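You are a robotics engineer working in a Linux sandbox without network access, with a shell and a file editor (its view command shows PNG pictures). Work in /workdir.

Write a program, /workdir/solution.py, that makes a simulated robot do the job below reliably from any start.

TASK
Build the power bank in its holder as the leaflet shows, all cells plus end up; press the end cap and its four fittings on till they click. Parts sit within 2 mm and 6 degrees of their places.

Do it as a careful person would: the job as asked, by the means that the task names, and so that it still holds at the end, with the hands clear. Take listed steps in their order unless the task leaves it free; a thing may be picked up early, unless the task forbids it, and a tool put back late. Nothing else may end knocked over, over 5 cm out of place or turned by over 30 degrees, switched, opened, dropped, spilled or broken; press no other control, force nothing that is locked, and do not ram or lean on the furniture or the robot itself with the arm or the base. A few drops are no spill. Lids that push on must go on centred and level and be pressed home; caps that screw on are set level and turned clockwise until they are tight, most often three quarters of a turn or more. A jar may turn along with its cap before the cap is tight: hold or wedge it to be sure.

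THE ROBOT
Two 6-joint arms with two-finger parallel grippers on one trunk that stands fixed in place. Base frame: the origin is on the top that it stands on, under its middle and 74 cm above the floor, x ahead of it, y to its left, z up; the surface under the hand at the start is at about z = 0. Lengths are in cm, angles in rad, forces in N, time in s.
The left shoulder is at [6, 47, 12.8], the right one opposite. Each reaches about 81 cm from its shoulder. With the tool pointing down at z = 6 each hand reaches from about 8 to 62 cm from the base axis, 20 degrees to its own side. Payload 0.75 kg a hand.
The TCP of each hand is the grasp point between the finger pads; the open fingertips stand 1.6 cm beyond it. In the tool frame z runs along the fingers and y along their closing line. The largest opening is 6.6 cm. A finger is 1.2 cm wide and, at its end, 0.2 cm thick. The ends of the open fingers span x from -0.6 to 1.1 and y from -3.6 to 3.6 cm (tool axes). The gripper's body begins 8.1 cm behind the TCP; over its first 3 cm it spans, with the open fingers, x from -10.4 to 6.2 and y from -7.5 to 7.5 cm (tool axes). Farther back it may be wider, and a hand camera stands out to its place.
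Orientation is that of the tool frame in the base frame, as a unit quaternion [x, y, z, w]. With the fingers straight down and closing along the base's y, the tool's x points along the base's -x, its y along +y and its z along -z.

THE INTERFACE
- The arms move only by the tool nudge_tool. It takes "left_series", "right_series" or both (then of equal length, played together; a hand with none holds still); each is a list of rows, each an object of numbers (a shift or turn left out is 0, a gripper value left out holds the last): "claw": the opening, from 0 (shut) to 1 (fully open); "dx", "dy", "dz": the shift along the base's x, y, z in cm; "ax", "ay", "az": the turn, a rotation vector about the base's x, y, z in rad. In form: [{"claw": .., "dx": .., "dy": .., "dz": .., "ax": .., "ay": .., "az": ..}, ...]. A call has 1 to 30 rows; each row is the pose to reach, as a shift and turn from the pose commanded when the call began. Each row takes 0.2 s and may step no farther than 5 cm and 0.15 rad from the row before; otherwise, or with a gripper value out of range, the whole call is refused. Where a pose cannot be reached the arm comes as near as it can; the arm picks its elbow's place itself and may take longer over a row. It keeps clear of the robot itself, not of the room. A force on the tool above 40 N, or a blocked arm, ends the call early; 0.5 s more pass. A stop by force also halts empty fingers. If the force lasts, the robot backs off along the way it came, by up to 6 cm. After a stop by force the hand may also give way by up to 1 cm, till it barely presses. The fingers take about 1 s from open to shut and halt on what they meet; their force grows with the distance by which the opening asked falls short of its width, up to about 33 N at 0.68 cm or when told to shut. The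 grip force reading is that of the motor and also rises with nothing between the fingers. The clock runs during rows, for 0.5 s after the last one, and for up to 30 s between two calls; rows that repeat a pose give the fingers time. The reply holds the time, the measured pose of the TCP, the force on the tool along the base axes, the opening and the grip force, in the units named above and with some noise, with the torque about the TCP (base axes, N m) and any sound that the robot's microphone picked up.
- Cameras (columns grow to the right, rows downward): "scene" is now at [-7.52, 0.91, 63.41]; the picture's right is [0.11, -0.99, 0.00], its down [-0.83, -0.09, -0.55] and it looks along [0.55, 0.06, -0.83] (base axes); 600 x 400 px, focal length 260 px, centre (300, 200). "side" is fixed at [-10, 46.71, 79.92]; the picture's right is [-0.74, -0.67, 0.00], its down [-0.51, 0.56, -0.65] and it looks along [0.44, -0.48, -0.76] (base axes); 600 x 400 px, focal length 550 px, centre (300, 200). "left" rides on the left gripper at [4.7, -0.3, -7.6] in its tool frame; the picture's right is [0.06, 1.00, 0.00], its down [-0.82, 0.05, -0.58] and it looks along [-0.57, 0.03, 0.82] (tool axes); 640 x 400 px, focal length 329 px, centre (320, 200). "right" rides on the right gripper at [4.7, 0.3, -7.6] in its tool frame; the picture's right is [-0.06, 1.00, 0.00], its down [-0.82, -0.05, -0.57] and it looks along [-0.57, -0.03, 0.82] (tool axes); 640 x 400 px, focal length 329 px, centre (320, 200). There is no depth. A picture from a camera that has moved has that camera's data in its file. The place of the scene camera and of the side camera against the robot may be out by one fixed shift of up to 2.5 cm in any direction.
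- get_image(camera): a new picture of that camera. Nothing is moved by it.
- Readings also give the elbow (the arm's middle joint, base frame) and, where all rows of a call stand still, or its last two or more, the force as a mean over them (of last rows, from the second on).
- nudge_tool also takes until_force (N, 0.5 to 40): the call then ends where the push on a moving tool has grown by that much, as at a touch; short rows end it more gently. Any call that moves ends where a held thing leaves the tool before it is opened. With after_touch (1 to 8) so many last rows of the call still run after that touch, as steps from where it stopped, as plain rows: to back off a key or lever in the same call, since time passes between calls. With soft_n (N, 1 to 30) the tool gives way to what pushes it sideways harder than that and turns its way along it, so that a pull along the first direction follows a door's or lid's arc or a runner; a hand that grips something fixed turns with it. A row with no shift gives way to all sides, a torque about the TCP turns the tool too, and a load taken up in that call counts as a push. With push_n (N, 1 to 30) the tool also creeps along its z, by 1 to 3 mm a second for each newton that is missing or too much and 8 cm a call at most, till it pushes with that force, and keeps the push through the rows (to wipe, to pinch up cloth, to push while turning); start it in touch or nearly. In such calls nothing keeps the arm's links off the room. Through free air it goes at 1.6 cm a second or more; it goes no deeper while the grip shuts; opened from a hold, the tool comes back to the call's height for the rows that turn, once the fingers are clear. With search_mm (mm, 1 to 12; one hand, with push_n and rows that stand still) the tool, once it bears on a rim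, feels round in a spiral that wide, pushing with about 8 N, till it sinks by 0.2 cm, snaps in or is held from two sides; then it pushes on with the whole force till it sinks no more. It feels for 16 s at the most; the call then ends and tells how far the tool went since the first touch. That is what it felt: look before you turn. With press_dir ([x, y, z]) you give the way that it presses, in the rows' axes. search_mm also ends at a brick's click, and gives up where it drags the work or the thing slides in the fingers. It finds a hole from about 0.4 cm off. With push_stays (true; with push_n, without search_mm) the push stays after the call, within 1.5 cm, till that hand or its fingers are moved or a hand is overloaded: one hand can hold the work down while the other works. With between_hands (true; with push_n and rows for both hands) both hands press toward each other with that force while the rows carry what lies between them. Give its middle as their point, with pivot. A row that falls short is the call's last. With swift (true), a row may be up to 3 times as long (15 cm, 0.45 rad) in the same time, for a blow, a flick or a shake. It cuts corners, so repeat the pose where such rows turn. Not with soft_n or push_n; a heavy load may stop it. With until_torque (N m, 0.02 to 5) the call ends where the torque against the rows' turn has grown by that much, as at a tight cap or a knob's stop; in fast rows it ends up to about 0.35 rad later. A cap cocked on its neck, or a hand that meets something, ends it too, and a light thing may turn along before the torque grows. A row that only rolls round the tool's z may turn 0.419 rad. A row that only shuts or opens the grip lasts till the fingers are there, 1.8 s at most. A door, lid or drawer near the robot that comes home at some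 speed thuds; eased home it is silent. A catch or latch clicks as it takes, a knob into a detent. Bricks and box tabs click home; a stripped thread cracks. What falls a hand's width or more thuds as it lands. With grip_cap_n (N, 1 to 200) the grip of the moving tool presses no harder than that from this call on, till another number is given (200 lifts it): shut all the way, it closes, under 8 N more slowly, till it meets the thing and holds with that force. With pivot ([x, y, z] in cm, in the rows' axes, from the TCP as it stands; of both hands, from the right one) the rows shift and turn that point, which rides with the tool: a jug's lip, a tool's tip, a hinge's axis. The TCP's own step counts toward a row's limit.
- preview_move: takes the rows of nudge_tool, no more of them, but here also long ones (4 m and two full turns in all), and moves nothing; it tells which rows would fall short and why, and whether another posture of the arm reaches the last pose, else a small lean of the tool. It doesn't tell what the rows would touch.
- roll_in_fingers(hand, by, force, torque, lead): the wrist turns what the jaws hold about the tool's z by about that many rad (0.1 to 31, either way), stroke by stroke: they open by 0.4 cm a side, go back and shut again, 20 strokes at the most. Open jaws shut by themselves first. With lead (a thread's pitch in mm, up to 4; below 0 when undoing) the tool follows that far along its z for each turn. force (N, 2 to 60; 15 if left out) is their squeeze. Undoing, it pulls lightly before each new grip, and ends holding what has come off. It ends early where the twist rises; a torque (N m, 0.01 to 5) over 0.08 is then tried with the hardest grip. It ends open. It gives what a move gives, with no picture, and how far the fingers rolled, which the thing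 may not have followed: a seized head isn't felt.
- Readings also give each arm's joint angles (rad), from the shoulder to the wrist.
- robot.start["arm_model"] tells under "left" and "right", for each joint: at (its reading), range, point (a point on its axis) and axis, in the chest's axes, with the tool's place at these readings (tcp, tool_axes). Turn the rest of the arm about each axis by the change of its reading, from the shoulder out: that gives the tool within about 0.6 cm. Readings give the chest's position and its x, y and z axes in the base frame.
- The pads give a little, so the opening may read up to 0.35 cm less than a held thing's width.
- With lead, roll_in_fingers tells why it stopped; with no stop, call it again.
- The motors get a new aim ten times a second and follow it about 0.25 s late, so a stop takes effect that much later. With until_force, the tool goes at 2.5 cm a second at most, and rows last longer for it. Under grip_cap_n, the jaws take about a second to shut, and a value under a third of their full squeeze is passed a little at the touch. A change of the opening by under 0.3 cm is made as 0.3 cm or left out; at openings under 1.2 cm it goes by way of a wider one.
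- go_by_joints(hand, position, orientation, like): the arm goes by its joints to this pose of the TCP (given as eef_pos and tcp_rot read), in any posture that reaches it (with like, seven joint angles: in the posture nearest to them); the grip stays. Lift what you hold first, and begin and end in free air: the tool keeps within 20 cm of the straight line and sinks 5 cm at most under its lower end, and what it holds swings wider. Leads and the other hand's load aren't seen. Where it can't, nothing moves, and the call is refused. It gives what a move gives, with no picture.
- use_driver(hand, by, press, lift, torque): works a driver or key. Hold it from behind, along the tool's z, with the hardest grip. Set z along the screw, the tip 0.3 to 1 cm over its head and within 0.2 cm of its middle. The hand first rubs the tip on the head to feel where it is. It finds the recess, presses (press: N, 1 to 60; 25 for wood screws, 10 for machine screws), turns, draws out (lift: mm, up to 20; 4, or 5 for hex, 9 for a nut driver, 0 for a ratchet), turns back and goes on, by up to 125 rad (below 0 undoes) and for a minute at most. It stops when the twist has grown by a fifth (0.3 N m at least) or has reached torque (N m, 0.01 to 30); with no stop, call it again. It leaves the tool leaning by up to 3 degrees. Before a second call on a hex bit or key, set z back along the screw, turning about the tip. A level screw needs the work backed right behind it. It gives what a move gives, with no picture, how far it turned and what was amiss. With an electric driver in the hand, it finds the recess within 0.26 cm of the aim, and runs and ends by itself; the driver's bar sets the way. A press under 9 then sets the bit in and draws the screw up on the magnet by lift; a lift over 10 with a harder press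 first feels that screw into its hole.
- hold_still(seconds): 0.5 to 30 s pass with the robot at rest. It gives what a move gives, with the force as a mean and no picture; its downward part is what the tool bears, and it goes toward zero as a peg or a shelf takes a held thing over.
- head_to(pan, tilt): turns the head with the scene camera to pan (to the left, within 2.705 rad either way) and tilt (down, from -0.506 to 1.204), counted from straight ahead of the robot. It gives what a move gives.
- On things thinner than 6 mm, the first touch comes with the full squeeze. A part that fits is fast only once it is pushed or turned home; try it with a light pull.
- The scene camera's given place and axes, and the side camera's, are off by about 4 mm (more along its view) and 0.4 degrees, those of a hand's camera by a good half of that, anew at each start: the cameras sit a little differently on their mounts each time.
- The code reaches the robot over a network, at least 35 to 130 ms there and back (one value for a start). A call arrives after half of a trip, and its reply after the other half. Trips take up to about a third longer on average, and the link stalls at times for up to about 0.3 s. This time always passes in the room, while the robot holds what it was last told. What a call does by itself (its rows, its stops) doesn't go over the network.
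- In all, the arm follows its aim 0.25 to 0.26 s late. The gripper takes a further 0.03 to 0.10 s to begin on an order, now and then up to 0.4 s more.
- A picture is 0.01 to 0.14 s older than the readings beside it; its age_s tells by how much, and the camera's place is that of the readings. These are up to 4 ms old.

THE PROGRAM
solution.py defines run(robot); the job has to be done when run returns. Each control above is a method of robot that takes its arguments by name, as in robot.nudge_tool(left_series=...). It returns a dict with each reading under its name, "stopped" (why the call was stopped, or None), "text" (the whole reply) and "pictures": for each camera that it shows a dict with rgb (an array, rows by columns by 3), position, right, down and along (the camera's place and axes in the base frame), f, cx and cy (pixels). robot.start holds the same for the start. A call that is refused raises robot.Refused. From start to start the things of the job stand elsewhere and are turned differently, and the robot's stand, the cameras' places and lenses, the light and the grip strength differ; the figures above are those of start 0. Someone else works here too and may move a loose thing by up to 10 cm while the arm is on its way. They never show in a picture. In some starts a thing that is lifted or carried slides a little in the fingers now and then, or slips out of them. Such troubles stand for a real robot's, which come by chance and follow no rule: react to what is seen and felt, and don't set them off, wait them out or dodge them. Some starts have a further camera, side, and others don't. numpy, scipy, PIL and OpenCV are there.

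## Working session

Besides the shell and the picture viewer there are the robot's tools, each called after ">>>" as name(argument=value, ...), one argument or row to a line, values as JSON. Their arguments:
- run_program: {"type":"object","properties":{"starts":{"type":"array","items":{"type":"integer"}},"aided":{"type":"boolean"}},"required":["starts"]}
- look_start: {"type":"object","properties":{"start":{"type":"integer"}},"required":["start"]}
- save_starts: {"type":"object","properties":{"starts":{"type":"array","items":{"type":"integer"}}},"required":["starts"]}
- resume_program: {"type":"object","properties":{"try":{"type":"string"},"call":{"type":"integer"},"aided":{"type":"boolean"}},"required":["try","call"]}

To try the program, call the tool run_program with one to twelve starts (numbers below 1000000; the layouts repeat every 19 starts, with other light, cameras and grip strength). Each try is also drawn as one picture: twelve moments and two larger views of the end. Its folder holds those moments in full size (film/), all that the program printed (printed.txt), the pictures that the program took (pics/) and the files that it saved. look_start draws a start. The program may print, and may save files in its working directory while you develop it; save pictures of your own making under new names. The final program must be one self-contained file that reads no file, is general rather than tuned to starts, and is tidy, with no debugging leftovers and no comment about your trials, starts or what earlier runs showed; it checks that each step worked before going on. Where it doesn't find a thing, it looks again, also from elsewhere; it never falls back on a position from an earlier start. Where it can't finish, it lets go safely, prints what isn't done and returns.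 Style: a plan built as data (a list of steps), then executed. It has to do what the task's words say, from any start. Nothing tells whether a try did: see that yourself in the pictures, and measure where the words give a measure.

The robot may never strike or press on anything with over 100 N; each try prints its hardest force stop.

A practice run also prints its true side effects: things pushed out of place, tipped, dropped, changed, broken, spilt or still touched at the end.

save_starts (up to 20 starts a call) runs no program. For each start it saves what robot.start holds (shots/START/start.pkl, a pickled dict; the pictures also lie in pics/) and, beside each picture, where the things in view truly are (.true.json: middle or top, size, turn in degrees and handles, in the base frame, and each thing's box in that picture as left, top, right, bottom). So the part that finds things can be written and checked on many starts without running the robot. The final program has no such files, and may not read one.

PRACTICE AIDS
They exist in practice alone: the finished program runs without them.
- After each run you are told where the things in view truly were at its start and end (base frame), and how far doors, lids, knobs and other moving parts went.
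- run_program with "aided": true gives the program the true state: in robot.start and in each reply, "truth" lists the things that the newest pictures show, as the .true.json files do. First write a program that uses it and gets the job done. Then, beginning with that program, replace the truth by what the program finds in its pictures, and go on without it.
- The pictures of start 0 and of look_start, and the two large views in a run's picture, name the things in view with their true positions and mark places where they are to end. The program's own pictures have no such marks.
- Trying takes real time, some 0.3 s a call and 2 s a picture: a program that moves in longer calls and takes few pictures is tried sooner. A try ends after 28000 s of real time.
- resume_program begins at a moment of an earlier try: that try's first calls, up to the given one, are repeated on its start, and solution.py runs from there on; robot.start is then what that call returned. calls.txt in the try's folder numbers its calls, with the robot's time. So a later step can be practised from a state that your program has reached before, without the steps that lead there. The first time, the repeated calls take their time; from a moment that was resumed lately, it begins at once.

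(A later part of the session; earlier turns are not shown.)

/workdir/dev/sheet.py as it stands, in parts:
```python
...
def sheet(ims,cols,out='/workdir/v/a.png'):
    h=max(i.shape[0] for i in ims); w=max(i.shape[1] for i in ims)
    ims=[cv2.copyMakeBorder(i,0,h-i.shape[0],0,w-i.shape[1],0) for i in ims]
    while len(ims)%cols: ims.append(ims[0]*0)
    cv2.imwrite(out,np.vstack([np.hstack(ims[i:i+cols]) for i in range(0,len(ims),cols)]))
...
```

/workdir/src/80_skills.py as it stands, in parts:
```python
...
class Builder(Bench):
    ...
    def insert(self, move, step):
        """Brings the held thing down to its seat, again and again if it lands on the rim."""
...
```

```bash
cd /workdir && cat src/80_skills.py src/90_plan.py dev/hooks.py
```

```text
# ---------------------------------------------------------------- picking and placing

PAD = np.array([0.42, 0.0, 1.1])
TIPS = Fingers.RIM[1:3]
LOOKS = (-3.5, 2.5, 9.0), (-2.5, -2.0, 6.5)
MISSES = np.array([(0, 0), (0, 0), (1, 0), (-1, 0), (0, 1), (0, -1), (0, 0), (1, 1), (-1, -1), (1, -1), (-1, 1)]) * 0.05


def grasp(tip, heading, lean):
    """The tool's pose in the frame of an upright part that it grips with the fingertips at that height."""
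    rot = tool_pose((0, 0, 0), heading, lean)
    tips, pad = apply(rot, TIPS), apply(rot, PAD)
    return pose((-pad[0], -pad[1], tip - tips[:, 2].min())) @ rot


def upright(T):
    """The tool's pose T with its fingers pointing nearly straight down."""
    heading = np.arctan2(-T[0, 1], T[1, 1])
    lean = np.arcsin(T[:2, 2] @ (np.cos(heading), np.sin(heading)))
    return tool_pose(T[:3, 3], heading, np.clip(lean, -6 * DEG, 26 * DEG))


@dataclass
class Move:
    """How a thing is carried: `hold` is the tool's pose in the thing's frame, `turn` the thing's pose in that of
    its goal, `span` its width between the fingers and `gap` how much wider they open."""
    arm: Arm
    thing: Thing
    hold: np.ndarray
    turn: np.ndarray
    span: float
    gap: float = 1.4

    def tool_for(self, goal):
        return goal @ self.turn @ inv(self.arm.grip)


class Builder(Bench):

    def support(self, step):
        return [thing for kind in step.on for thing in self.all(kind) if thing.built]

    def goal(self, step):
        return self.support(step)[0].T @ shift(*step.at)

    def rate(self, move):
        """How good a way to pick the thing up this is; sets the gap of the fingers."""
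        arm, T = move.arm, move.thing.T @ move.hold
        q = arm.chain.posture(T)
        if q is None or arm.chain.posture(raised(T, 3.5)) is None:
            return -np.inf
        scores = {}
        for gap in (1.4, 0.7):
            space = room(arm, q, move.span + gap, self.others(move.thing, *self.all(MAT)))
            scores[gap] = min(space, 0.8) * 3 + gap if space > -0.12 else -np.inf
        move.gap = max(scores, key=scores.get)
        return scores[move.gap] + 3 * min(q[2], 0.9) - 0.5 * abs(q[5] + 0.3) - 2 * max(q[4] - 1.9, 0)

    def choose(self, things, goal):
        """The best way to bring one of the things, which all stand upright, to the goal; None if there is none."""
        best, best_score = None, -np.inf
        for thing, arm in product(things, self.arms):
            kind = thing.kind
            tip = max(kind.tip, 0.06) if thing.pos[2] < 0.65 else kind.tip
            away = 0.0 if goal[:3, 0] @ (goal[:3, 3] - arm.chain.shoulder) > 0 else np.pi
            for rank, lean in enumerate(kind.leans):
                at_goal = goal @ grasp(tip, away, lean * DEG)
                q = arm.chain.posture(raised(at_goal, 4.5))
                if q is None or arm.chain.posture(at_goal) is None:
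                    continue
                for angle in np.arange(kind.turns or 12) * 2 * np.pi / (kind.turns or 12):
                    move = Move(arm, thing, grasp(tip, away + angle, lean * DEG), spin(EZ, -angle), kind.size[1])
                    score = self.rate(move) - 0.4 * rank + 4 * min(q[2], 0.9)
                    if score > best_score:
                        best, best_score = move, score
        return best

    def righting_moves(self, thing):
        """The ways to grip a thing such that the wrist can turn it upright, or on its side if it is upside down."""
        kind, up = thing.kind, thing.T[2, :3]
        if kind.turns or abs(up[2]) > 0.95:
            axes = [spin(EZ, angle)[:3, 0] for angle in np.arange(0, 360, 90 if kind.turns else 45) * DEG]
        else:
            axes = [unit(np.cross(EZ, up)) * sign for sign in (1, -1)]
        height = min(kind.tip + 0.4, kind.size[2] - 0.2)
        for axis in axes:
            span = np.abs(axis) @ kind.size if kind.turns else kind.size[0]
            rests = [np.eye(4)] if up[2] > -0.35 else [spin(axis, sign * np.pi / 2) for sign in (1, -1)] * (kind.size[0] < 3)
            if abs(axis @ up) > 0.25 or span > 5:
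                continue
            across = thing.T[:3, :3] @ axis
            point = apply(thing.T, (0, 0, kind.size[2] - height if up[2] < -0.35 and kind is CELL else height))
            for rest, lean in product(map(kind.resting, rests), range(-60, 61, 15)):
                hold = inv(thing.T) @ facing(tool_pose((0, 0, 0), np.arctan2(-across[0], across[1]), lean * DEG), point, PAD)
                steepness = [-(T @ hold)[2, 2] for T in (thing.T, rest)]
                if min(steepness) > 0.45:
                    tips = [apply(T @ hold, TIPS)[:, 2].min() - apply(T, kind.corners)[:, 2].min() for T in (thing.T, rest)]
                    hold = hold @ shift(z=min(0, *[(tip - 0.08) / steep for tip, steep in zip(tips, steepness)]))
                    for arm in self.arms:
                        yield Move(arm, thing, hold, rest, span), min(steepness)

    def spot(self, move):
        """A free place on the bare table where the hand can set the thing down; None if there is none."""
        arm, thing, hold = move.arm, move.thing, move.turn @ move.hold
        points = lattice(np.arange(2, 50, 3.0), np.arange(-39, 46, 3.0), [0], 0)[:, :3]
        radius = np.hypot(*apply(move.turn, thing.kind.corners)[:, :2].T).max()
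        for other in self.others(thing):
            points = points[other.distance(points) > radius + {MAT: 1.5, HOLDER: 10}.get(other.kind, 5)]
        reach = np.linalg.norm(points - arm.chain.shoulder * (1, 1, 0), axis=1)
        cost = np.linalg.norm(points - thing.pos, axis=1) + 2 * np.abs(reach - 36)
        for point in points[np.argsort(cost)][:25]:
            outward = np.arctan2(*(point - arm.chain.shoulder)[1::-1]) - np.arctan2(-hold[0, 1], hold[1, 1])
            for angle in (0, -45, 45, -90, 90, -135, 135):
                goal = flat(*point, outward + angle * DEG)
                q = arm.chain.posture(goal @ hold)
                if (q is not None and arm.chain.usable(q, 0.2) and arm.chain.posture(raised(goal @ hold, 5)) is not None
                        and room(arm, q, arm.full, self.others(thing), table=False) > 2
                        and room(arm, q, move.span, []) > -0.12):
                    return goal
        return None

    def stand_up(self, things):
        """Sets one of the things down on a free spot, where it can be gripped as it has to be."""
        rated = [(self.rate(move) + 6 * steepness, move) for thing in things for move, steepness in self.righting_moves(thing)]
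        for score, move in sorted(rated, key=lambda pair: -pair[0])[:12]:
            goal = self.spot(move) if score > -np.inf else None
            if goal is not None:
                self.pick(move)
                return self.set_down(move, goal)
        raise Trouble('there is no way to grip the %s' % things[0].kind.name)

    def set_down(self, move, goal):
        arm = move.arm
        self.travel(arm, raised(move.tool_for(goal), 2.5))
        self.check_grip(arm, arm.view())
        T, foot = move.tool_for(goal), apply(arm.grip @ inv(move.turn), (0, 0, 0))
        self.lower(arm, T, foot, (1.7, 1.1, 0.6), 1.0, 0.3, 0)
        arm.send([(0, 0, self.sink(arm, T, foot, 0, patience=1)[1], 0, 0, 0)])
        move.thing.T = flat(*apply(arm.T, foot)[:2], 0, yaw_of(goal)) @ move.turn
        self.release(move, 1.6)

    @staticmethod
    def lower(arm, T, point, heights, across, along, radius):
        """Comes down in steps to the last height over T, and starts anew until all that lies within `radius` of
        the point is off by less than `across` sideways and `along` in height."""
        for attempt in range(5):
            if attempt:
                arm.follow(arm.line(raised(T, heights[0] + 0.9), 0.6))
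                arm.follow(arm.line(raised(T, heights[0] + 0.4), 0.6))
            error = arm.error(T, point)
            for k, height in enumerate(heights):
                askew = max(abs(error[5]) * radius / 0.02, np.linalg.norm(error[3:]) / (0.55 * DEG)) > 1
                error = arm.steer(raised(T, height), point, k == 0 or askew and k < len(heights) - 1, 1 if k < 2 else 0.7)
            if max((np.hypot(*error[:2]) + radius * abs(error[5])) / across, abs(error[2]) / along) < 1 + 0.2 * attempt:
                return

    @staticmethod
    def sink(arm, T, point, depth, patience=2):
        """Goes down toward T till the point gets no lower.  Returns how high over T it rests, and how far the
        aim has gone on beyond that."""
        error, stalls, owed = arm.error(T, point), 0, 0.0
        height = -error[2]
        while stalls < patience and height > -0.35:
            guided = not stalls and 0.9 < height < depth - 0.6
            stride = 0.5 if guided else 0.2
            askew = guided and height > 2 and np.linalg.norm(error[3:]) > 0.8 * DEG
            error = arm.steer(raised(T, height - stride), point, askew, 0.5)
            height -= stride + error[2]
            stalls, owed = (stalls + 1, owed - error[2]) if -error[2] > 0.7 * stride else (0, max(-error[2], 0))
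        return height, owed

    def pick(self, move):
        arm, thing = move.arm, move.thing
        views = []
        for k, seen_at in enumerate(LOOKS):
            T = thing.T @ move.hold
            views.append(self.look_at(arm, upright(T), apply(T, PAD), seen_at))
            if self.locate(views, [thing], (0.5, 0.5, 0.06), (0.5, 0.5, 6), slide=(25, 0)[k]) < 0.55:
                raise Trouble('the %s is not where it was' % thing.kind.name)
        T = thing.T @ move.hold
        self.travel(arm, raised(T, 3.4), move.span + move.gap, rest=0)
        arm.follow(arm.line(raised(T, 2.3), 0.6), rest=1)
        views.append(arm.view())
        self.locate(views, [thing], (0.3, 0.3, 0.06), (0.5, 0.5, 3))
        if Edges(views[-1], thing, self.things).agreement() < 0.4:
            raise Trouble('the %s is not where it was' % thing.kind.name)
        self.lower(arm, thing.T @ move.hold, PAD, (1.7, 1.0, 0.45, 0), 0.16, 0.05 + 0.04 * thing.kind.size[2], 1.0)
        arm.relax()
        arm.jaws(0)
        if abs(arm.width - move.span + 0.15) > 0.4:
            raise Trouble('the fingers missed the %s' % thing.kind.name)
        grip = inv(arm.T) @ thing.T
        grip[1, 3] -= apply(grip, apply(move.hold, PAD) * (1, 0, 1))[1]
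        arm.held, arm.grip, arm.settled = thing, grip, grip
        arm.follow(arm.line(raised(arm.T, 4.0), 0.8), rest=2)
        self.check_grip(arm, arm.view())

    def check_grip(self, arm, view):
        """Measures how the thing sits in the fingers.  One picture tells little about its range, so that is taken
        from how it sat before, unless it has slid."""
        thing, about, camera = arm.held, arm.T @ pose(PAD), view.T
        before, ray = arm.T @ arm.settled, unit(apply(about, (0, 0, 0)) - view.pos)
        unsure = spread(0, 0) + block_diag(np.outer(ray, ray) * (0.2 / max(thing.kind.size)) ** 2, np.zeros((3, 3)))

        def fit(T, cm, deg):
            thing.T = T
            frees = [Free([thing], about, spread((cm, 0.02, 1.5 * cm), (0.4, deg, 0.4))), Free([view], pose(view.pos), unsure)]
            agreement = refine([(view, thing)], frees, self.things, (6, 4, 3, 2))[0].agreement()
            view.T = camera
            return agreement, thing.T

        agreement, T = fit(before, 0.05, 2.5)
        if agreement < 0.8:
            thing.T = before
            slid = motions(about, np.arange(-1.05, 1.1, 0.15), 0, np.arange(-0.6, 1.7, 0.15), 0, np.arange(-20, 21, 2) * DEG, 0)
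            for guess in best_few(Edges(view, thing, self.things), slid @ before, 2.5, 5):
                agreement, T = max((agreement + 0.02, T), fit(guess, 0.2, 5), key=lambda found: found[0])
        thing.T, arm.grip = T, inv(arm.T) @ T
        if agreement < 0.5:
            raise Trouble('the %s has slipped in the fingers' % thing.kind.name)
        if np.linalg.norm(apply(T, thing.outline()) - apply(before, thing.outline()), axis=1).max() > 0.2:
            arm.settled = arm.grip

    def aim(self, move, step):
        """Measures the held thing against its place from both sides and from right above.  Returns the tool's goal."""
        arm, support, views, marks = move.arm, self.support(step), [], []
        top = max(t.pos[2] + t.kind.size[2] for t in self.things if t.built)
        clear = max(top - self.goal(step)[2, 3] + 1.2, step.depth + 2.0)
        beside = pose(support[0].T[:3, :3] @ (step.beside, 0, 0))

        def measure():
            views.append(arm.view())
            self.check_grip(arm, views[-1])
            marks.append(self.locate(views, support, (0.1, 0.1, 0.04), (0.05, 0.05, 0.4), slide=10 * (len(views) == 1)))

        for back, aside in ((4.0, 3.5), (2.0, -3.5)):
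            T = move.tool_for(self.goal(step))
            options = [raised(pose(unit(T[:3, 0] * (1, 1, 0)) * (back + more) + T[:3, 1] * aside * part) @ T, clear)
                       for more, part in ((0, 1), (2, 1), (2, 0.6))]
            T = next((T for T in options if self.fits(arm, T, arm.width, load=apply(arm.grip, arm.held.outline())) > 0.8), None)
            if T is not None:
                self.travel(arm, T)
                measure()
        T = beside @ move.tool_for(self.goal(step))
        self.travel(arm, raised(T, clear), rest=0)
        arm.follow(arm.line(raised(T, step.depth + 2.0), 0.7), rest=1)
        measure()
        if max(marks) < 0.45:
            raise Trouble('the place for the %s cannot be seen' % step.kind.name)
        return move.tool_for(self.goal(step))

    def insert(self, move, step):
        """Brings the held thing down to its seat, again and again if it lands on the rim."""
        arm, kind = move.arm, step.kind
        for miss in MISSES:
            T = pose(self.goal(step)[:3, :2] @ miss) @ self.aim(move, step)
            foot, arm.clicked = arm.grip[:3, 3], False
            self.lower(arm, raised(T, step.depth), foot, (1.4, 1.0, 0.7, 0.45, 0.2), 0.06, 0.25, kind.size[0] / 2 * (kind.turns > 0))
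            height, owed = self.sink(arm, T, foot, step.depth)
            seated = height < min(0.6 * step.depth, 0.35)
            if step.click and seated:
                arm.press()
            arm.send([(0, 0, owed, 0, 0, 0)])
            if arm.clicked if step.click else seated:
                return
            arm.follow(arm.line(raised(T, step.depth + 2.2), 0.6))
        raise Trouble('the %s does not go in' % kind.name)

    @staticmethod
    def release(move, gap):
        arm = move.arm
        arm.held = None
        arm.jaws(move.span + gap)
        arm.follow(arm.line(raised(arm.T, 3.0), 0.8))

    def inspect(self, move, step):
        """Looks whether the thing sits at its place."""
        arm, thing, T, views = move.arm, move.thing, self.goal(step) @ move.turn @ move.hold, []
        thing.T = self.goal(step) @ move.turn
        for seen_at in LOOKS:
            views.append(self.look_at(arm, T, apply(T, PAD), seen_at))
            self.locate(views, [thing, *self.support(step)], 0.1, (0.05, 0.05, 0.4), slide=10 * (len(views) == 1))
            agreement = self.locate(views, [thing], 0.2, 3)
        self.locate(views, self.support(step), 0.05, (0.05, 0.05, 0.3))
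        goal = self.goal(step) @ move.turn
        off = np.linalg.norm(thing.middle - apply(goal, (0, 0, thing.kind.size[2] / 2)))
        thing.built = agreement > 0.55 and off < step.play and np.linalg.norm(gap6(goal, thing.T)[3:]) < 3.5 * DEG
        if thing.built:
            thing.T = level(thing.T @ inv(move.turn))
        return thing.built
# ---------------------------------------------------------------- the plan

@dataclass
class Step:
    """A part goes to `at` in the frame of the first of the parts `on`, guided over the last `depth` of its way down.
    It comes down `beside` that place while a neighbour is in the way, and may end off by `play`."""
    kind: Kind
    on: tuple
    at: tuple
    depth: float
    click: bool = False
    beside: float = 0.0
    play: float = 0.18


PLAN = [*[Step(CELL, (BASE,), (x, 0, 0.4), 2.0, beside=-0.4, play=0.35) for x in BORES[::-1]],
        Step(SPACER, (BASE, CELL), (0, 0, 6.25), 0.7, play=0.22),
        Step(STRIP, (SPACER,), (0, 0, 0.84), 0.55),
        Step(BOARD, (SPACER, STRIP), (0, 0, 1.1), 0.3),
        Step(GAUGE, (BOARD,), (WINDOW, 0, 0.16), 0.25, play=0.13),
        Step(SLEEVE, (SPACER, BOARD, GAUGE), (0, 0, -5.0), 6.4, play=0.25),
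        Step(CAP, (SLEEVE,), (0, 0, 6.95), 0.4, True),
        Step(RED, (CAP,), (BUTTON, 0, 0.47), 0.55, True),
        Step(YELLOW, (CAP,), (LENS, 0, 0.47), 0.55, True),
        *[Step(COVER, (CAP,), (x, 0, 0.47), 0.55, True) for x in PORTS]]
import pickle, time, traceback
np.set_printoptions(precision=2,suppress=True,linewidth=200)
LOG=open('log.txt','w'); MOVES=open('moves.pkl','wb'); PICS=[]; T0=time.time(); NCALL=[0]
def log(*a):
    LOG.write(' '.join(str(x) for x in a)+'\n'); LOG.flush()
def v6(g): return '%s mm %s deg'%(np.round(g[:3]*10,1),np.round(g[3:]/DEG,1))
def draw(view,edges,name):
    z=2; im=(np.clip(view.rgb[:,:,::-1],0,1)**.7*255).astype(np.uint8); im=cv2.resize(im,None,fx=z,fy=z,interpolation=cv2.INTER_CUBIC)
    for e in edges:
        if not len(e): continue
        e.measure(2.0); uv=e.project()[0]; err=e.misfit()[0]
        for p,r,s in zip(uv,err,e.sure):
            q=(p+.5)*z-.5
            cv2.circle(im,(int(q[0]*16),int(q[1]*16)),16,(0,255,0) if s>0 and abs(r)<.6 else (0,255,255) if s>0 and abs(r)<1.2 else (0,0,255),-1,cv2.LINE_AA,4)
    cv2.imwrite(name,cv2.rotate(im,cv2.ROTATE_180),[1,85])
_send=Arm.send
def send(self,rows,width=None,**how):
    q0=self.q; r=_send(self,rows,width,**how); NCALL[0]+=1; o=self.reply
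    pickle.dump((NCALL[0],self.side,np.array(rows),q0,self.q,torques(self),self.chain.bent(q0)[1],o['t'],bool(o['stopped']),how),MOVES); MOVES.flush()
    extra={k:v for k,v in o.items() if not k.startswith(('left','right','chest','head','text','pictures','truth')) and k!='t' and v}
    if extra or how: log('   call',NCALL[0],how,extra,'F',o[self.side+'_force'])
    return r
Arm.send=send
_view=Arm.view
BENCH=[None]; LAST=[None]
def flush(v=None):
    if v is not None: draw(v,v.drawn,'o%04d.jpg'%v.n)
def view(self):
    v=_view(self); NCALL[0]+=1; v.n=NCALL[0]; v.side=self.side; v.drawn=[]; b=BENCH[0]
    pickle.dump(dict(png=cv2.imencode('.png',np.round(v.rgb*255).astype(np.uint8))[1],T=v.T,f=v.f,mount=self.mount,width=self.width,tool=self.T,side=self.side,
        held=b.things.index(self.held) if self.held else None,things=[(t.kind.name,t.kind.size,t.T,t.built) for t in b.things]),open('v%04d.pkl'%v.n,'wb'))
    return v
Arm.view=view
_init=Bench.__init__
def init(self,robot): _init(self,robot); BENCH[0]=self
Bench.__init__=init
_refine=refine
def refine(pairs,*a,**k):
    e=_refine(pairs,*a,**k); v=pairs[-1][0]
    if hasattr(v,'n'): v.drawn=[x for x in v.drawn if not any(x.body is y.body for y in e)]+[x for x in e if x.view is v]
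    return e
def torques(a):
    J=a.chain.nominal(a.q)[1]; return J.T@np.r_[np.array(a.reply[a.side+'_force'])/100,a.reply[a.side+'_moment']]
_steer=Arm.steer
def steer(self,T,point,turning=False,gain=1.):
    r=_steer(self,T,point,turning,gain); log('   creep',NCALL[0],'T' if turning else ' ','z %.2f'%T[2,3],'err',v6(-r),'F',self.reply[self.side+'_force']); return r
Arm.steer=steer
_locate=Bench.locate
def locate(self,views,things,*a,**k):
    T=things[0].T; r=_locate(self,views,things,*a,**k); flush(views[-1])
    log('  locate',views[-1].n,things[0].kind.name,'agree %.2f'%r,'moved',v6(gap6(T,things[0].T)),'at',things[0].pos,'tilt %.1f'%(tilt_of(things[0].T)/DEG)); return r
Bench.locate=locate
_cg=Builder.check_grip
def check_grip(self,arm,view,*a,**k):
    g=arm.grip; r=None
    try: r=_cg(self,arm,view,*a,**k)
    finally:
        e=Edges(view,arm.held,self.things); view.drawn=[x for x in view.drawn if x.body is not arm.held]+[e]; flush(view)
        log('  grip',view.n,'agree %.2f'%e.agreement(),'moved',v6(gap6(np.eye(4),pose(-PAD)@arm.grip@inv(g)@pose(PAD))),'w',arm.width)
    return r
Builder.check_grip=check_grip
def save(b,name):
    pickle.dump(dict(things=[(t.kind.name,t.T,t.built) for t in b.things[2:]],arms=[(a.chain.errors,a.mount,a.slack,a.full) for a in b.arms],n=NCALL[0]),open(name,'wb'))
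def from_truth(b,robot):
    seen={}
    for t in robot.start['truth']: seen[(t['name'],tuple(t['centre']))]=t
    for t in robot.get_image(camera='scene')['truth']: seen[(t['name'],tuple(t['centre']))]=t
    NCALL[0]+=1
    for t in seen.values():
        for k,n in ((CELL,'purple cell'),(SPACER,'spacer'),(STRIP,'strip'),(BOARD,'board'),(GAUGE,'gauge'),(SLEEVE,'sleeve'),(CAP,'end cap'),(RED,'red'),(YELLOW,'yellow'),(COVER,'cover')):
            if n in t['name']: b.things.append(Thing(k,flat(*t['centre'],t['yaw']*DEG)@spin(EX,t.get('tilt',0)*DEG)@shift(z=-k.size[2]/2)))
    hx,hy=b.one(CAP).pos[:2]+(-7.5,20); Y=-np.pi/2
    b.things+=[Thing(HOLDER,flat(hx,hy,.3,Y)),Thing(BASE,flat(hx,hy,1.1,Y)),Thing(MAT,flat(hx+5.5,hy,0,Y)),Thing(RACK,flat(hx-1,hy+17.5,.3,Y)),
        Thing(Kind('leaflet',(42,1,29.7),[]),flat(hx+22.5,hy,0,Y)@spin(EX,-27*DEG))]
    b.one(BASE).built=True
KINDS={k.name:k for k in (MAT,RACK,HOLDER,BASE,CELL,SPACER,STRIP,BOARD,GAUGE,SLEEVE,CAP,RED,YELLOW,COVER)}
def save(b,name,**more):
    al=b.things
    pickle.dump(dict(things=[(t.kind.name,t.kind.size,t.T,t.built) for t in al[2:]],
        arms=[(a.chain.errors,a.mount,a.slack,a.full,al.index(a.held) if a.held else None,a.grip) for a in b.arms],
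        model={k:START0[0][k] for k in ('arm_model',)},n=NCALL[0],**more),open(name,'wb'))
    log('SAVED',name,'call',NCALL[0])
START0=[None]
def restore(robot,cls=None):
    import base64
    s=pickle.loads(base64.b64decode(STATE)); st=robot.start
    for k,v in s['model'].items(): st[k]=v
    pics=st.setdefault('pictures',{})
    n=0
    for side in ('left','right'):
        if side not in pics: pics[side]=robot.get_image(camera=side)['pictures'][side]; n+=1
    START0[0]=st
    b=(cls or Builder)(robot); NCALL[0]=s['n']+n
    for name,size,T,built in s['things']:
        t=Thing(KINDS.get(name) or Kind(name,size,[]),T); t.built=built and name!='holder'; b.things.append(t)
    for a,(e,m,sl,f,h,g) in zip(b.arms,s['arms']):
        a.chain.errors,a.mount,a.slack,a.full,a.grip=e,m,sl,f,g; a.held=None if h is None else b.things[h]
    return b,s
```

```bash
cd /workdir && grep -v creep runs/024_start18/log.txt | cut -c1-170 | grep -v "locate" | head -150
```

```text
STEP 11 end cap 861 right [ 37.8 -21.5   1. ] gap 1.4 lean 6 time 196 cpu 0
  relax [-1.  -0.7 -0.2] mm [-0.2  0.2  0.1] deg
  jaws [ 0.2 -0.   0.1] mm [ 0. -0.  0.] deg w 2.77
  grip 882 agree 0.98 moved [ 0.  -0.1  0.1] mm [ 0.  -0.1 -0. ] deg w 2.77
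  tips in part [0.23 0.34]
SAVED a11.pkl call 882
  grip 884 agree 0.93 moved [ 0. -0. -0.] mm [ 0.1 -0.  -0. ] deg w 2.77
  grip 886 agree 0.96 moved [ 0.   0.  -0.1] mm [-0.1  0.1  0. ] deg w 2.77
  grip 889 agree 0.91 moved [-0.1 -0.   0.2] mm [ 0.  -0.2 -0.1] deg w 2.77
  SINK 913 from [0.4 0.5 8. ] mm [ 0.3 -0.4  0. ] deg rests 0.09 owed 0.38 now [-0.1 -0.5  0.9] mm [ 0.1 -0.4 -0.2] deg
   call 915 {} {'heard': 'snap'} F [6.0, 6.7, 23.0]
  PRESS 2 steps, clicked True [ 0.  -0.2 -1.5] mm [ 0.1 -0.1 -0.1] deg
  jaws [ 0.4 -0.1  0.1] mm [-0.2 -0.2 -0. ] deg w 3.76
RESULT end cap True [0.2 0.1 0.1] mm [-0.  0.  0.] deg
SAVED s11.pkl call 923
STEP 12 red button 923 right [15.9   6.9   0.03] gap 1.4 lean 0 time 251 cpu 3
  relax [-0.2 -0.8 -0.7] mm [-0.3 -0.   0.1] deg
  jaws [0.  0.1 0.1] mm [0. 0. 0.] deg w 1.03
  grip 950 agree 1.00 moved [0.  0.  0.2] mm [-0.   0.1  0. ] deg w 1.03
  tips in part [0.62 0.62]
SAVED a12.pkl call 950
  grip 952 agree 1.00 moved [ 0.  -0.  -0.2] mm [ 0. -0.  0.] deg w 1.03
  grip 954 agree 1.00 moved [ 0.   0.1 -0.1] mm [-0.   0.1 -0. ] deg w 1.03
  grip 957 agree 1.00 moved [-0.1 -0.  -0. ] mm [ 0.  -0.1 -0. ] deg w 1.03
  SINK 972 from [-0.4 -0.5  7.8] mm [-0.7  0.1  0.4] deg rests 0.51 owed 0.36 now [1.  0.8 5.1] mm [-0.3 -0.1  0.4] deg
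CAPTURE red button (0.08, 0) h 0.51 at [0.  1.  5.1] False
  grip 976 agree 1.00 moved [ 0.  -0.   0.1] mm [ 0. -0.  0.] deg w 1.03
  grip 978 agree 1.00 moved [ 0.   0.  -0.1] mm [-0.   0.1 -0. ] deg w 1.03
  grip 981 agree 1.00 moved [-0.  -0.  -0.1] mm [ 0.  -0.1  0. ] deg w 1.03
  SINK 996 from [-0.   0.6  7.7] mm [ 0.2 -0.5 -0. ] deg rests 0.54 owed 0.38 now [ 0.3 -0.2  5.4] mm [ 0.4 -0.6 -0.1] deg
CAPTURE red button (-0.08, 0) h 0.54 at [-0.6  0.3  5.4] False
  grip 1000 agree 1.00 moved [0.  0.  0.1] mm [-0.   0.1  0. ] deg w 1.03
  grip 1002 agree 1.00 moved [ 0.   0.  -0.1] mm [-0.   0.1 -0. ] deg w 1.03
  grip 1005 agree 1.00 moved [-0.  -0.  -0.1] mm [ 0.  -0.2 -0. ] deg w 1.03
   call 1013 {} {'heard': 'snap'} F [3.2, 3.7, 9.1]
  SINK 1018 from [0.4 0.2 8.3] mm [ 0.6 -0.   0.3] deg rests -0.07 owed 0.52 now [ 0.3  0.1 -0.7] mm [ 1.1 -0.4  0.1] deg
CAPTURE red button (0, 0.08) h -0.07 at [-0.1  1.1 -0.7] True
  jaws [-0.2  0.2 -0. ] mm [-0.  0.  0.] deg w 2.01
RESULT red button True [ 0.2 -0.   0.3] mm [-0.  0. -0.] deg
SAVED s12.pkl call 1025
STEP 13 yellow lens 1025 right [12.3  -1.    0.03] gap 1.4 lean 0 time 340 cpu 6
  relax [ 0.4 -1.  -0.7] mm [-0.2  0.  -0.1] deg
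  jaws [-0.  -0.7  0.2] mm [-0.2 -0.2  0.1] deg w 1.06
  grip 1046 agree 0.87 moved [0.1 0.  0.2] mm [-0.   0.2  0. ] deg w 1.06
  tips in part [0.71 0.71]
SAVED a13.pkl call 1046
  grip 1048 agree 1.00 moved [ 0.  -0.  -0.3] mm [ 0.  -0.1 -0. ] deg w 1.06
  grip 1050 agree 1.00 moved [ 0.   0.  -0.1] mm [-0.   0.1 -0. ] deg w 1.06
  grip 1053 agree 0.98 moved [-0.1 -0.   0.1] mm [ 0.  -0.1  0. ] deg w 1.06
  SINK 1063 from [0.1 0.3 8.1] mm [ 0.4 -0.1 -0.2] deg rests 0.19 owed 0.39 now [0.4 0.2 1.9] mm [ 1.2 -0.6 -0.1] deg
   call 1066 {} {'heard': 'snap'} F [3.0, 5.0, 13.5]
  PRESS 3 steps, clicked True [-1.  -1.1 -0.9] mm [ 0.4  0.2 -0. ] deg
  jaws [ 0.1 -0.1 -0.2] mm [ 0. -0. -0.] deg w 2.05
RESULT yellow lens True [0.  0.1 0.1] mm [-0. -0.  0.] deg
SAVED s13.pkl call 1074
STEP 14 port cover 1074 right [ 20.9  -10.8    0.07] gap 1.4 lean 12 time 381 cpu 8
  relax [-0.3 -0.7 -0.9] mm [-0.   0.  -0.2] deg
  jaws [ 0.  -0.2  0. ] mm [ 0.  -0.   0.2] deg w 0.84
  grip 1089 agree 0.95 moved [-0.1 -0.1 -0.1] mm [ 0.   0.9 -0. ] deg w 0.84
  tips in part [0.53 0.76]
SAVED a14.pkl call 1089
  grip 1091 agree 0.94 moved [ 0. -0.  0.] mm [-0.  -0.1 -0. ] deg w 0.84
  grip 1093 agree 0.95 moved [-0.  0. -0.] mm [-0.   0.2  0. ] deg w 0.84
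  grip 1096 agree 0.95 moved [ 0. -0.  0.] mm [ 0.   0.1 -0. ] deg w 0.84
  SINK 1125 from [-0.3  0.3  7.9] mm [ 0.2 -0.2  0.3] deg rests 0.62 owed 0.43 now [0.4 1.  6.2] mm [ 0.5 -0.4  0.3] deg
CAPTURE port cover (0.08, 0) h 0.62 at [-0.2  0.4  6.2] False
  grip 1129 agree 1.00 moved [ 0. -0. -0.] mm [-0.  -0.1 -0. ] deg w 0.87
  grip 1131 agree 1.00 moved [-0.  0. -0.] mm [-0. -0. -0.] deg w 0.87
  grip 1134 agree 1.00 moved [ 0.  0. -0.] mm [-0.   0.2  0. ] deg w 0.87
  SINK 1148 from [ 0.1 -0.1  6.7] mm [ 0.1 -0.1 -0.2] deg rests 0.56 owed 0.29 now [0.3 0.8 5.6] mm [ 0.4 -0.1 -0.2] deg
CAPTURE port cover (-0.08, 0) h 0.56 at [-1.6  0.3  5.6] False
  grip 1152 agree 1.00 moved [ 0. -0.  0.] mm [ 0.  -0.1 -0. ] deg w 0.87
  grip 1154 agree 1.00 moved [-0.  0. -0.] mm [-0. -0.  0.] deg w 0.87
  grip 1157 agree 1.00 moved [0. 0. 0.] mm [-0.   0.1  0. ] deg w 0.87
  SINK 1173 from [-0.3  0.   7.8] mm [ 0.2 -0.2  0. ] deg rests 0.21 owed 0.46 now [0.1 0.3 2.1] mm [ 0.8 -0.6 -0. ] deg
CAPTURE port cover (0, 0.08) h 0.21 at [-0.3  0.9  2.1] False
  grip 1177 agree 0.99 moved [0. 0. 0.] mm [ 0.  -0.1  0. ] deg w 0.87
  grip 1179 agree 1.00 moved [-0. -0. -0.] mm [-0. -0. -0.] deg w 0.87
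  grip 1182 agree 1.00 moved [ 0. -0. -0.] mm [0.  0.1 0. ] deg w 0.87
  SINK 1220 from [-0.2 -1.1  5.5] mm [ 0.2  0.5 -0.4] deg rests 0.20 owed 0.43 now [0.5 0.1 2. ] mm [ 1.1 -0.2 -0.4] deg
CAPTURE port cover (0, -0.08) h 0.20 at [-0.1 -0.3  2. ] False
  grip 1224 agree 1.00 moved [0. 0. 0.] mm [ 0. -0.  0.] deg w 0.87
  grip 1226 agree 1.00 moved [-0. -0. -0.] mm [-0. -0. -0.] deg w 0.87
  grip 1229 agree 1.00 moved [ 0. -0. -0.] mm [0.  0.2 0. ] deg w 0.87
  SINK 1247 from [0.  0.3 8.6] mm [ 0.2 -0.   0. ] deg rests 0.20 owed 0.53 now [0.6 0.5 2. ] mm [ 1.  -0.4 -0.3] deg
   call 1252 {} {'heard': 'snap'} F [10.4, 19.4, 19.7]
  PRESS 5 steps, clicked True [-2.  -1.2 -0.5] mm [-0.2  0.1  0.4] deg
  jaws [ 0.2  0.2 -0.3] mm [ 0.1 -0.1 -0. ] deg w 1.79
RESULT port cover True [ 0.1 -0.   0.3] mm [-0.1 -0.   0.6] deg
SAVED s14.pkl call 1260
  relax [ 0.3  0.4 -0.3] mm [ 0.1 -0.1 -0.1] deg
  jaws [ 0.4  0.3 -0.3] mm [ 0.1 -0.1 -0.1] deg w 1.52
  grip 1276 agree 1.00 moved [-0.1 -0.   0.2] mm [ 0. -0. -0.] deg w 1.52
  grip 1278 agree 1.00 moved [-0. -0.  0.] mm [-0. -0.  0.] deg w 1.52
  SINK 1285 from [-0.2 -0.8  6.3] mm [-0.7 -0.3 -0.2] deg rests 0.05 owed 0.28 now [ 0.2 -0.2  0.5] mm [-0.7 -0.1 -0.2] deg
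  jaws [-0.1  0.5 -0.9] mm [ 0.1 -0.1  0. ] deg w 3.31
STEP 15 port cover 1288 left [14.02 11.97  0.  ] gap 1.4 lean 6 time 569 cpu 13
  relax [-0.2  0.8 -0.7] mm [ 0.1  0.  -0. ] deg
  jaws [-0.1  0.1 -0. ] mm [ 0. -0.  0.] deg w 0.84
  grip 1303 agree 1.00 moved [-0.4  0.  -0.5] mm [-0.   0.5  0. ] deg w 0.84
  tips in part [0.52 0.64]
SAVED a15.pkl call 1303
  grip 1305 agree 0.88 moved [ 0.1 -0.1  0.1] mm [ 0.  -0.6 -0. ] deg w 0.84
  grip 1307 agree 1.00 moved [-0.   0.1 -0. ] mm [-0.   0.2  0. ] deg w 0.84
  grip 1310 agree 0.95 moved [-0.  -0.1  0.2] mm [ 0.   0.2 -0. ] deg w 0.84
  SINK 1328 from [-0.3  0.3  7.2] mm [-0.1 -0.1  0.3] deg rests 0.08 owed 0.50 now [ 0.4 -0.6  0.8] mm [-0.7 -0.6  0.5] deg
   call 1331 {} {'heard': 'snap'} F [2.0, -3.2, 16.9]
  PRESS 3 steps, clicked True [-0.7  0.9 -0.9] mm [-0.2 -0.1  0. ] deg
  jaws [-0.4  0.5  0.8] mm [ 0.2 -0.1 -0. ] deg w 1.79
RESULT port cover True [ 0.1 -0.1 -0.2] mm [-0.1  0.   0.9] deg
SAVED s15.pkl call 1339
```

View /workdir/runs/024_start18/film.png

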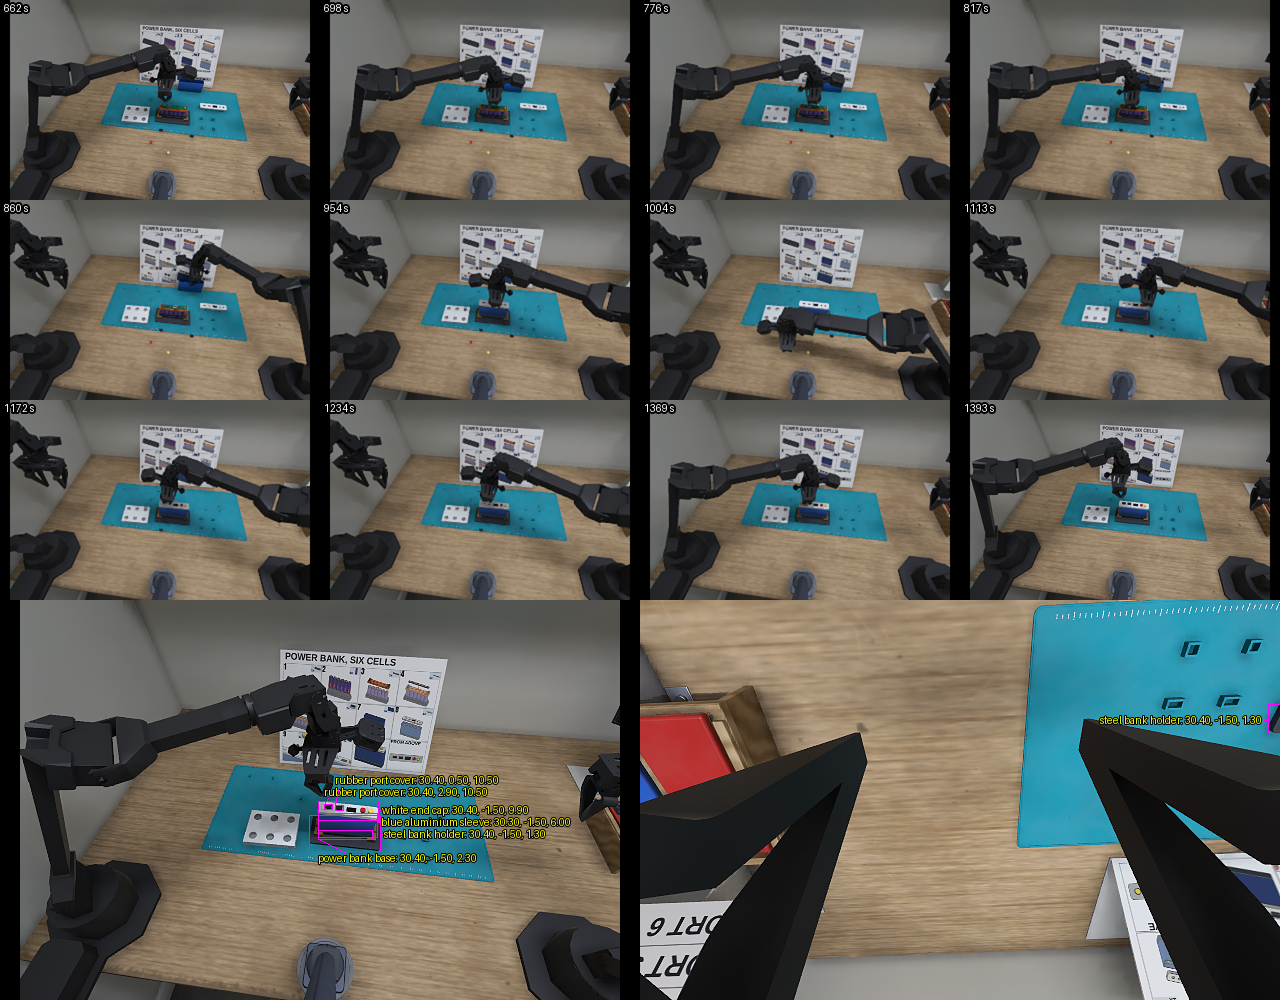

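```bash
cd /workdir && cat dev/off.py dev/ov.py dev/sheet.py dev/ed.py dev/build.sh dev/x_t1.py dev/an14.py; ls shots | tr '\n' ' '; ls shots/0 shots/0/pics; head -c 1500 v/all.txt
```

```text
"""offline helpers: exec the src files, load stored views"""
import glob,pickle,sys
sys.path.insert(0,'/workdir/dev')
for _f in sorted(glob.glob('/workdir/src/*.py')): exec(compile(open(_f).read(),_f,'exec'))
from sheet import sheet,crop
np.set_printoptions(precision=2,suppress=True,linewidth=200)
def kinds(): return {k.name:k for k in globals().values() if isinstance(k,Kind)}
def lv(run,n):
    d=pickle.load(open(glob.glob('/workdir/runs/%s*/v%04d.pkl'%(run,n))[0],'rb'))
    rgb=cv2.imdecode(d['png'],1); v=View(dict(rgb=rgb,f=d['f'],cx=rgb.shape[1]/2,cy=rgb.shape[0]/2,right=EX,down=EY,along=EZ,position=(0,0,0)),d['T'])
    if d['side']!='scene': v.hand=Fingers(v,d['mount'],d['width'])
    K=kinds(); th=[]
    for name,size,T,built in d['things']:
        t=Thing(K.get(name) or Kind(name,size,[]),T); t.built=built; th.append(t)
    v.things=th; v.held=None if d['held'] is None else th[d['held']]; v.tool=d['tool']; v.n=n; v.d=d
    return v
def numbers(run): return sorted(int(f[-8:-4]) for f in glob.glob('/workdir/runs/%s*/v*.pkl'%run))
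def v6(g): return '%s mm %s deg'%(np.round(g[:3]*10,1),np.round(g[3:]/DEG,1))
def overlay(view,edges,z=2,rot=True,g=.7):
    im=(np.clip(view.rgb[:,:,::-1],0,1)**g*255).astype(np.uint8); im=cv2.resize(im,None,fx=z,fy=z,interpolation=cv2.INTER_CUBIC)
    for e in edges:
        if not len(e): continue
        e.measure(2.0); uv=e.project()[0]; err=e.misfit()[0]
        for p,r,s in zip(uv,err,e.sure):
            q=(p+.5)*z-.5
            cv2.circle(im,(int(q[0]*16),int(q[1]*16)),16,(0,255,0) if s>0 and abs(r)<.6 else (0,255,255) if s>0 and abs(r)<1.2 else (0,0,255),-1,cv2.LINE_AA,4)
    return cv2.rotate(im,cv2.ROTATE_180) if rot else im
def around(view,im,point,w,h,z=2,rot=True):
    u,v=(view.project(point)+.5)*z
    if rot: u,v=im.shape[1]-u,im.shape[0]-v
    return cv2.getRectSubPix(im,(w,h),(float(u),float(v)))
"""ov.py run n1[:cx,cy,w,h] n2 ... -> v/a.png : crops of overlays (coordinates in the 1280x800 overlay)"""
import sys,cv2
sys.path.insert(0,'/workdir/dev')
from sheet import sheet
import glob
run=glob.glob('/workdir/runs/%s*'%sys.argv[1])[0]; ims=[]; box=(640,400,1280,800); z=1; cols=2
for a in sys.argv[2:]:
    if a[0]=='z': z=float(a[1:]); continue
    if a[0]=='c': cols=int(a[1:]); continue
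    if a[0]=='@': box=tuple(map(int,a[1:].split(','))); continue
    raw=a[0]=='r'; n=int(a.lstrip('r'))
    im=cv2.imread('%s/%s%04d.jpg'%(run,'r' if raw else 'o',n)); cx,cy,w,h=box
    im=im[max(cy-h//2,0):cy+h//2,max(cx-w//2,0):cx+w//2]; im=cv2.resize(im,None,fx=z,fy=z,interpolation=cv2.INTER_AREA if z<1 else cv2.INTER_CUBIC)
    cv2.putText(im,str(n),(4,16),0,.5,(0,255,255),1); ims.append(im)
sheet(ims,min(cols,len(ims)))
import sys,pickle,cv2,numpy as np
def sheet(ims,cols,out='/workdir/v/a.png'):
    h=max(i.shape[0] for i in ims); w=max(i.shape[1] for i in ims)
    ims=[cv2.copyMakeBorder(i,0,h-i.shape[0],0,w-i.shape[1],0) for i in ims]
    while len(ims)%cols: ims.append(ims[0]*0)
    cv2.imwrite(out,np.vstack([np.hstack(ims[i:i+cols]) for i in range(0,len(ims),cols)]))
def gam(im,g=0.6): return (255*(im/255.)**g).astype(np.uint8)
def crop(p,cx,cy,w,h,z,g=0.7,rot=True):
    im=p['rgb'][:,:,::-1] if isinstance(p,dict) else p
    if rot: im=cv2.rotate(im,cv2.ROTATE_180)
    M=np.array([[z,0,-(cx-w/2)*z],[0,z,-(cy-h/2)*z]],float)
    return gam(cv2.warpAffine(np.ascontiguousarray(im),M,(int(w*z),int(h*z)),flags=cv2.INTER_CUBIC),g)
def sub(f,a,b):
    s=open(f).read(); assert s.count(a)==1,(f,s.count(a),a); open(f,'w').write(s.replace(a,b))
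def tail(f,a,b):
    s=open(f).read(); assert s.count(a)==1,(f,s.count(a),a); open(f,'w').write(s[:s.index(a)]+b)
def between(f,a,z,b):
    s=open(f).read(); assert s.count(a)==1,(f,s.count(a),a); i=s.index(a); j=s.index(z,i+len(a)); open(f,'w').write(s[:i]+b+s[j:])
#!/bin/sh
# usage: build.sh [extra files appended after src/*.py; a .pkl is embedded as STATE]  -> solution.py
cd /workdir
python3 - "$@" <<'P'
import glob,sys,base64
fs=sorted(glob.glob('src/*.py'))+sys.argv[1:]
def text(f): return 'STATE=%r'%base64.b64encode(open(f,'rb').read()) if f.endswith('.pkl') else open(f).read().strip('\n')
open('solution.py','w').write('\n\n\n'.join(map(text,fs))+'\n')
compile(open('solution.py').read(),'solution.py','exec')
P
def run(robot):
    START0[0]=robot.start
    b=Builder(robot); from_truth(b,robot)
    try:
        for k,a in enumerate(b.arms):
            b.calibrate(a,k==0); log('calibrated',a.chain.errors[:6]/DEG,log6(a.mount),b.one(HOLDER).pos,time.time()-T0)
        save(b,'cal.pkl')
        do(b,0,[(.1,0),(-.1,0),(0,.1),(0,-.1),(.2,0),(-.2,0),(0,.2),(0,-.2),(0,.3)])
        for i in range(1,6): do(b,i)
    except Exception:
        log(traceback.format_exc()); print('failed')
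exec(open('/workdir/dev/off.py').read())
import time
def offline(state,shot):
    class R: start=pickle.load(open('/workdir/shots/%d/start.pkl'%shot,'rb'))
    s=pickle.load(open(state,'rb')); b=Builder(R); K=kinds()
    for name,size,T,built in s['things']:
        t=Thing(K.get(name) or Kind(name,size,[]),T); t.built=built and name!='holder'; b.things.append(t)
    for a,(e,m,sl,f,h,g) in zip(b.arms,s['arms']): a.chain.errors,a.mount=e,m
    return b
if __name__=='__main__':
    b=offline('runs/021_start18/s14.pkl',18)
    c=[t for t in b.all(COVER) if not t.built]; t0=time.time()
    rated=[(b.rate(m)+6*s,m) for m,s in b.righting_moves(c[0])]
    for sc,m in sorted(rated,key=lambda p:-p[0])[:6]:
        T=m.thing.T@m.hold; g=b.spot(m); print(round(sc,2),m.arm.side,T[:3,2],T[:3,1],m.span,m.gap,None if g is None else g[:3,3],time.time()-t0)
0 1 10 11 12 13 14 15 16 17 18 2 3 4 5 6 7 8 9 shots/0:
pics
start.pkl

shots/0/pics:
000_left.json
000_left.png
000_left.true.json
000_right.json
000_right.png
000_right.true.json
000_scene.json
000_scene.png
000_scene.true.json
000_side.json
000_side.png
000_side.true.json
== start 0 [36.83, 33.57, 26.38] [28.97, -1.2, 22.33] [0.106, 0.983] ['scene', 'right', 'left', 'side'] [-7.52  0.91 63.41] 260.1 329.0 329.0 [6.0, 47.0, -4.8] [-0.0, 0.01, 12.8]
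    blue aluminium sleeve [42.8, -7.0, 3.8] [13.1, 2.9, 7.1] -66.0 0 [0.3, 7.4] 
    charge gauge [45.8, 7.5, 1.3] [2.0, 1.2, 0.6] -90.0 0 [1.0, 1.6] 
    contact strip [45.8, 23.5, 1.1] [11.2, 1.1, 0.3] -92.0 0 [1.0, 1.3] 
    green charge board [39.8, 7.5, 1.4] [11.8, 2.0, 0.8] -88.0 0 [1.0, 1.8] 
    orange cell spacer [33.1, 31.6, 1.0] [12.6, 2.4, 1.4] -105.0 0 [0.3, 1.7] 
    purple cell [6.2, 8.7, 3.3] [1.8, 1.8, 6.5] -2.0 0 [0.0, 6.5] 
    purple cell [17.3, 20.2, 0.9] [1.8, 1.8, 6.5] 93.0 90 [-0.1, 2.0] 
    purple cell [22.1, 12.0, 3.6] [1.8, 1.8, 6.5] 53.0 0 [0.3, 6.8] 
    purple cell [32.0, 11.8, 3.9] [1.8, 1.8, 6.5] -90.0 0 [0.6, 7.1] 
    purple cell [32.0, 16.0, 3.9] [1.8, 1.8, 6.5] -90.0 0 [0.6, 7.1] 
    purple cell [53.1, 27.0, 0.9] [1.8, 1.8, 6.5] -90.0 90 [-0.4, 2.2] 
    red power button [27.9, -20.4, 0.9] [1.2, 1.2, 1.2] -126.0 0 [0.3, 1.5] 
    rubber port cover [17.5, -0.7, 0.6] [1.7, 1.0, 1.1] -4.0 0 [0.0, 1.1] 
    rubber port cover [20.4, 4.5, 0.9] [1.7, 1.0, 1.1] -1.0 90 [0.0, 1.7] 
    white end cap [37.8, -21.5, 1.5] [13.1, 2.9, 1.0] -90.0 0 [1.0, 2.0] 
    yellow torch lens [23.5, -3.5, 0.9] [1.2, 1.2, 1.2] -32.0 0 [0.3, 1.5] 
== start 1 [35.46, 45.29, 28.49] [29.03, -0.0, 22.54] [0.223, 0.93] ['scene', 'right', 'left', 'side'] [-7.27  1.99 63.88] 294.0 329.0 329.0 [6.0
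```

```bash
cd /workdir && grep "== start" v/all.txt | cut -c1-150; python3 - <<'P'
import sys; sys.path.insert(0,'dev')
from sheet import *
ims=[]
for n in range(19):
    im=cv2.imread('shots/%d/pics/000_scene.png'%n); im=cv2.resize(im,None,fx=.6,fy=.6,interpolation=cv2.INTER_AREA); cv2.putText(im,str(n),(4,16),0,.5,(0,255,255),1); ims.append(im)
sheet(ims,4)
P
```

```text
== start 0 [36.83, 33.57, 26.38] [28.97, -1.2, 22.33] [0.106, 0.983] ['scene', 'right', 'left', 'side'] [-7.52  0.91 63.41] 260.1 329.0 329.0 [6.0, 47
== start 1 [35.46, 45.29, 28.49] [29.03, -0.0, 22.54] [0.223, 0.93] ['scene', 'right', 'left', 'side'] [-7.27  1.99 63.88] 294.0 329.0 329.0 [6.0, 47.
== start 2 [33.58, 25.03, 27.75] [27.48, -9.2, 27.18] [0.037, 1.005] ['scene', 'right', 'left', 'side'] [-7.66  0.3  63.23] 282.5 329.0 329.0 [6.0, 47
== start 3 [42.94, 40.14, 22.56] [39.59, -46.99, 20.51] [-0.206, 1.187] ['scene', 'right', 'left', 'side'] [-9.47 -1.36 61.86] 232.3 329.0 329.0 [6.0,
== start 4 [31.74, 27.31, 31.59] [28.87, -2.93, 26.32] [0.185, 1.169] ['scene', 'right', 'left', 'side'] [-9.27  1.25 61.97] 297.9 329.0 329.0 [6.0, 4
== start 5 [29.54, 19.56, 29.68] [35.1, -4.79, 22.34] [-0.094, 1.033] ['scene', 'right', 'left', 'side'] [-7.93 -0.77 63.  ] 306.3 329.0 329.0 [6.0, 4
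== start 6 [39.51, 28.8, 22.63] [28.98, -1.26, 22.4] [0.194, 1.002] ['scene', 'right', 'left', 'side'] [-7.8   1.61 63.25] 242.0 329.0 329.0 [6.0, 47.
== start 7 [36.61, 20.21, 22.57] [34.68, -7.37, 22.36] [0.204, 1.035] ['scene', 'right', 'left', 'side'] [-8.08  1.63 62.98] 234.6 329.0 329.0 [6.0, 4
== start 8 [29.2, 20.13, 31.11] [34.08, -9.44, 22.41] [0.012, 0.984] ['scene', 'right', 'left', 'side'] [-7.48  0.1  63.4 ] 255.1 329.0 329.0 [6.0, 47
== start 9 [33.07, 25.63, 22.65] [35.17, -4.42, 22.31] [-0.195, 1.175] ['scene', 'right', 'left', 'side'] [-9.33 -1.32 61.95] 228.0 329.0 329.0 [6.0, 
== start 10 [40.63, 30.43, 22.58] [28.92, -2.1, 22.38] [-0.068, 1.201] ['scene', 'right', 'left', 'side'] [-9.47 -0.44 61.77] 229.6 329.0 329.0 [6.0, 
== start 11 [29.36, 19.82, 29.64] [28.97, -0.94, 22.29] [-0.084, 0.885] ['scene', 'right', 'left', 'side'] [-6.73 -0.78 64.29] 267.3 329.0 329.0 [6.0,
== start 12 [29.07, 20.3, 31.24] [34.6, -7.53, 22.33] [0.04, 0.908] ['scene', 'right', 'left', 'side'] [-6.88  0.37 64.08] 241.6 329.0 329.0 [6.0, 47.
== start 13 [31.44, 27.62, 29.91] [34.96, -5.86, 22.38] [0.187, 0.983] ['scene', 'right', 'left', 'side'] [-7.62  1.59 63.42] 285.9 329.0 329.0 [6.0, 
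== start 14 [35.11, 22.74, 22.56] [35.32, -3.36, 22.6] [-0.175, 0.962] ['scene', 'right', 'left', 'side'] [-7.43 -1.52 63.59] 266.7 329.0 329.0 [6.0, 
== start 15 [28.98, 20.43, 31.7] [28.98, -1.15, 22.31] [-0.065, 1.018] ['scene', 'right', 'left', 'side'] [-7.79 -0.53 63.12] 269.9 329.0 329.0 [6.0, 
== start 16 [33.95, 24.51, 26.22] [34.74, -6.85, 22.36] [-0.079, 1.096] ['scene', 'right', 'left', 'side'] [-8.48 -0.59 62.51] 257.9 329.0 329.0 [6.0,
== start 17 [38.84, 29.38, 22.63] [28.92, -1.77, 22.36] [0.105, 1.124] ['scene', 'right', 'left', 'side'] [-8.77  0.75 62.3 ] 289.2 329.0 329.0 [6.0, 
== start 18 [40.56, 33.05, 25.1] [28.8, -3.61, 25.3] [0.124, 0.918] ['scene', 'right', 'left', 'side'] [-7.02  1.11 63.99] 298.1 329.0 329.0 [6.0, 47.
```

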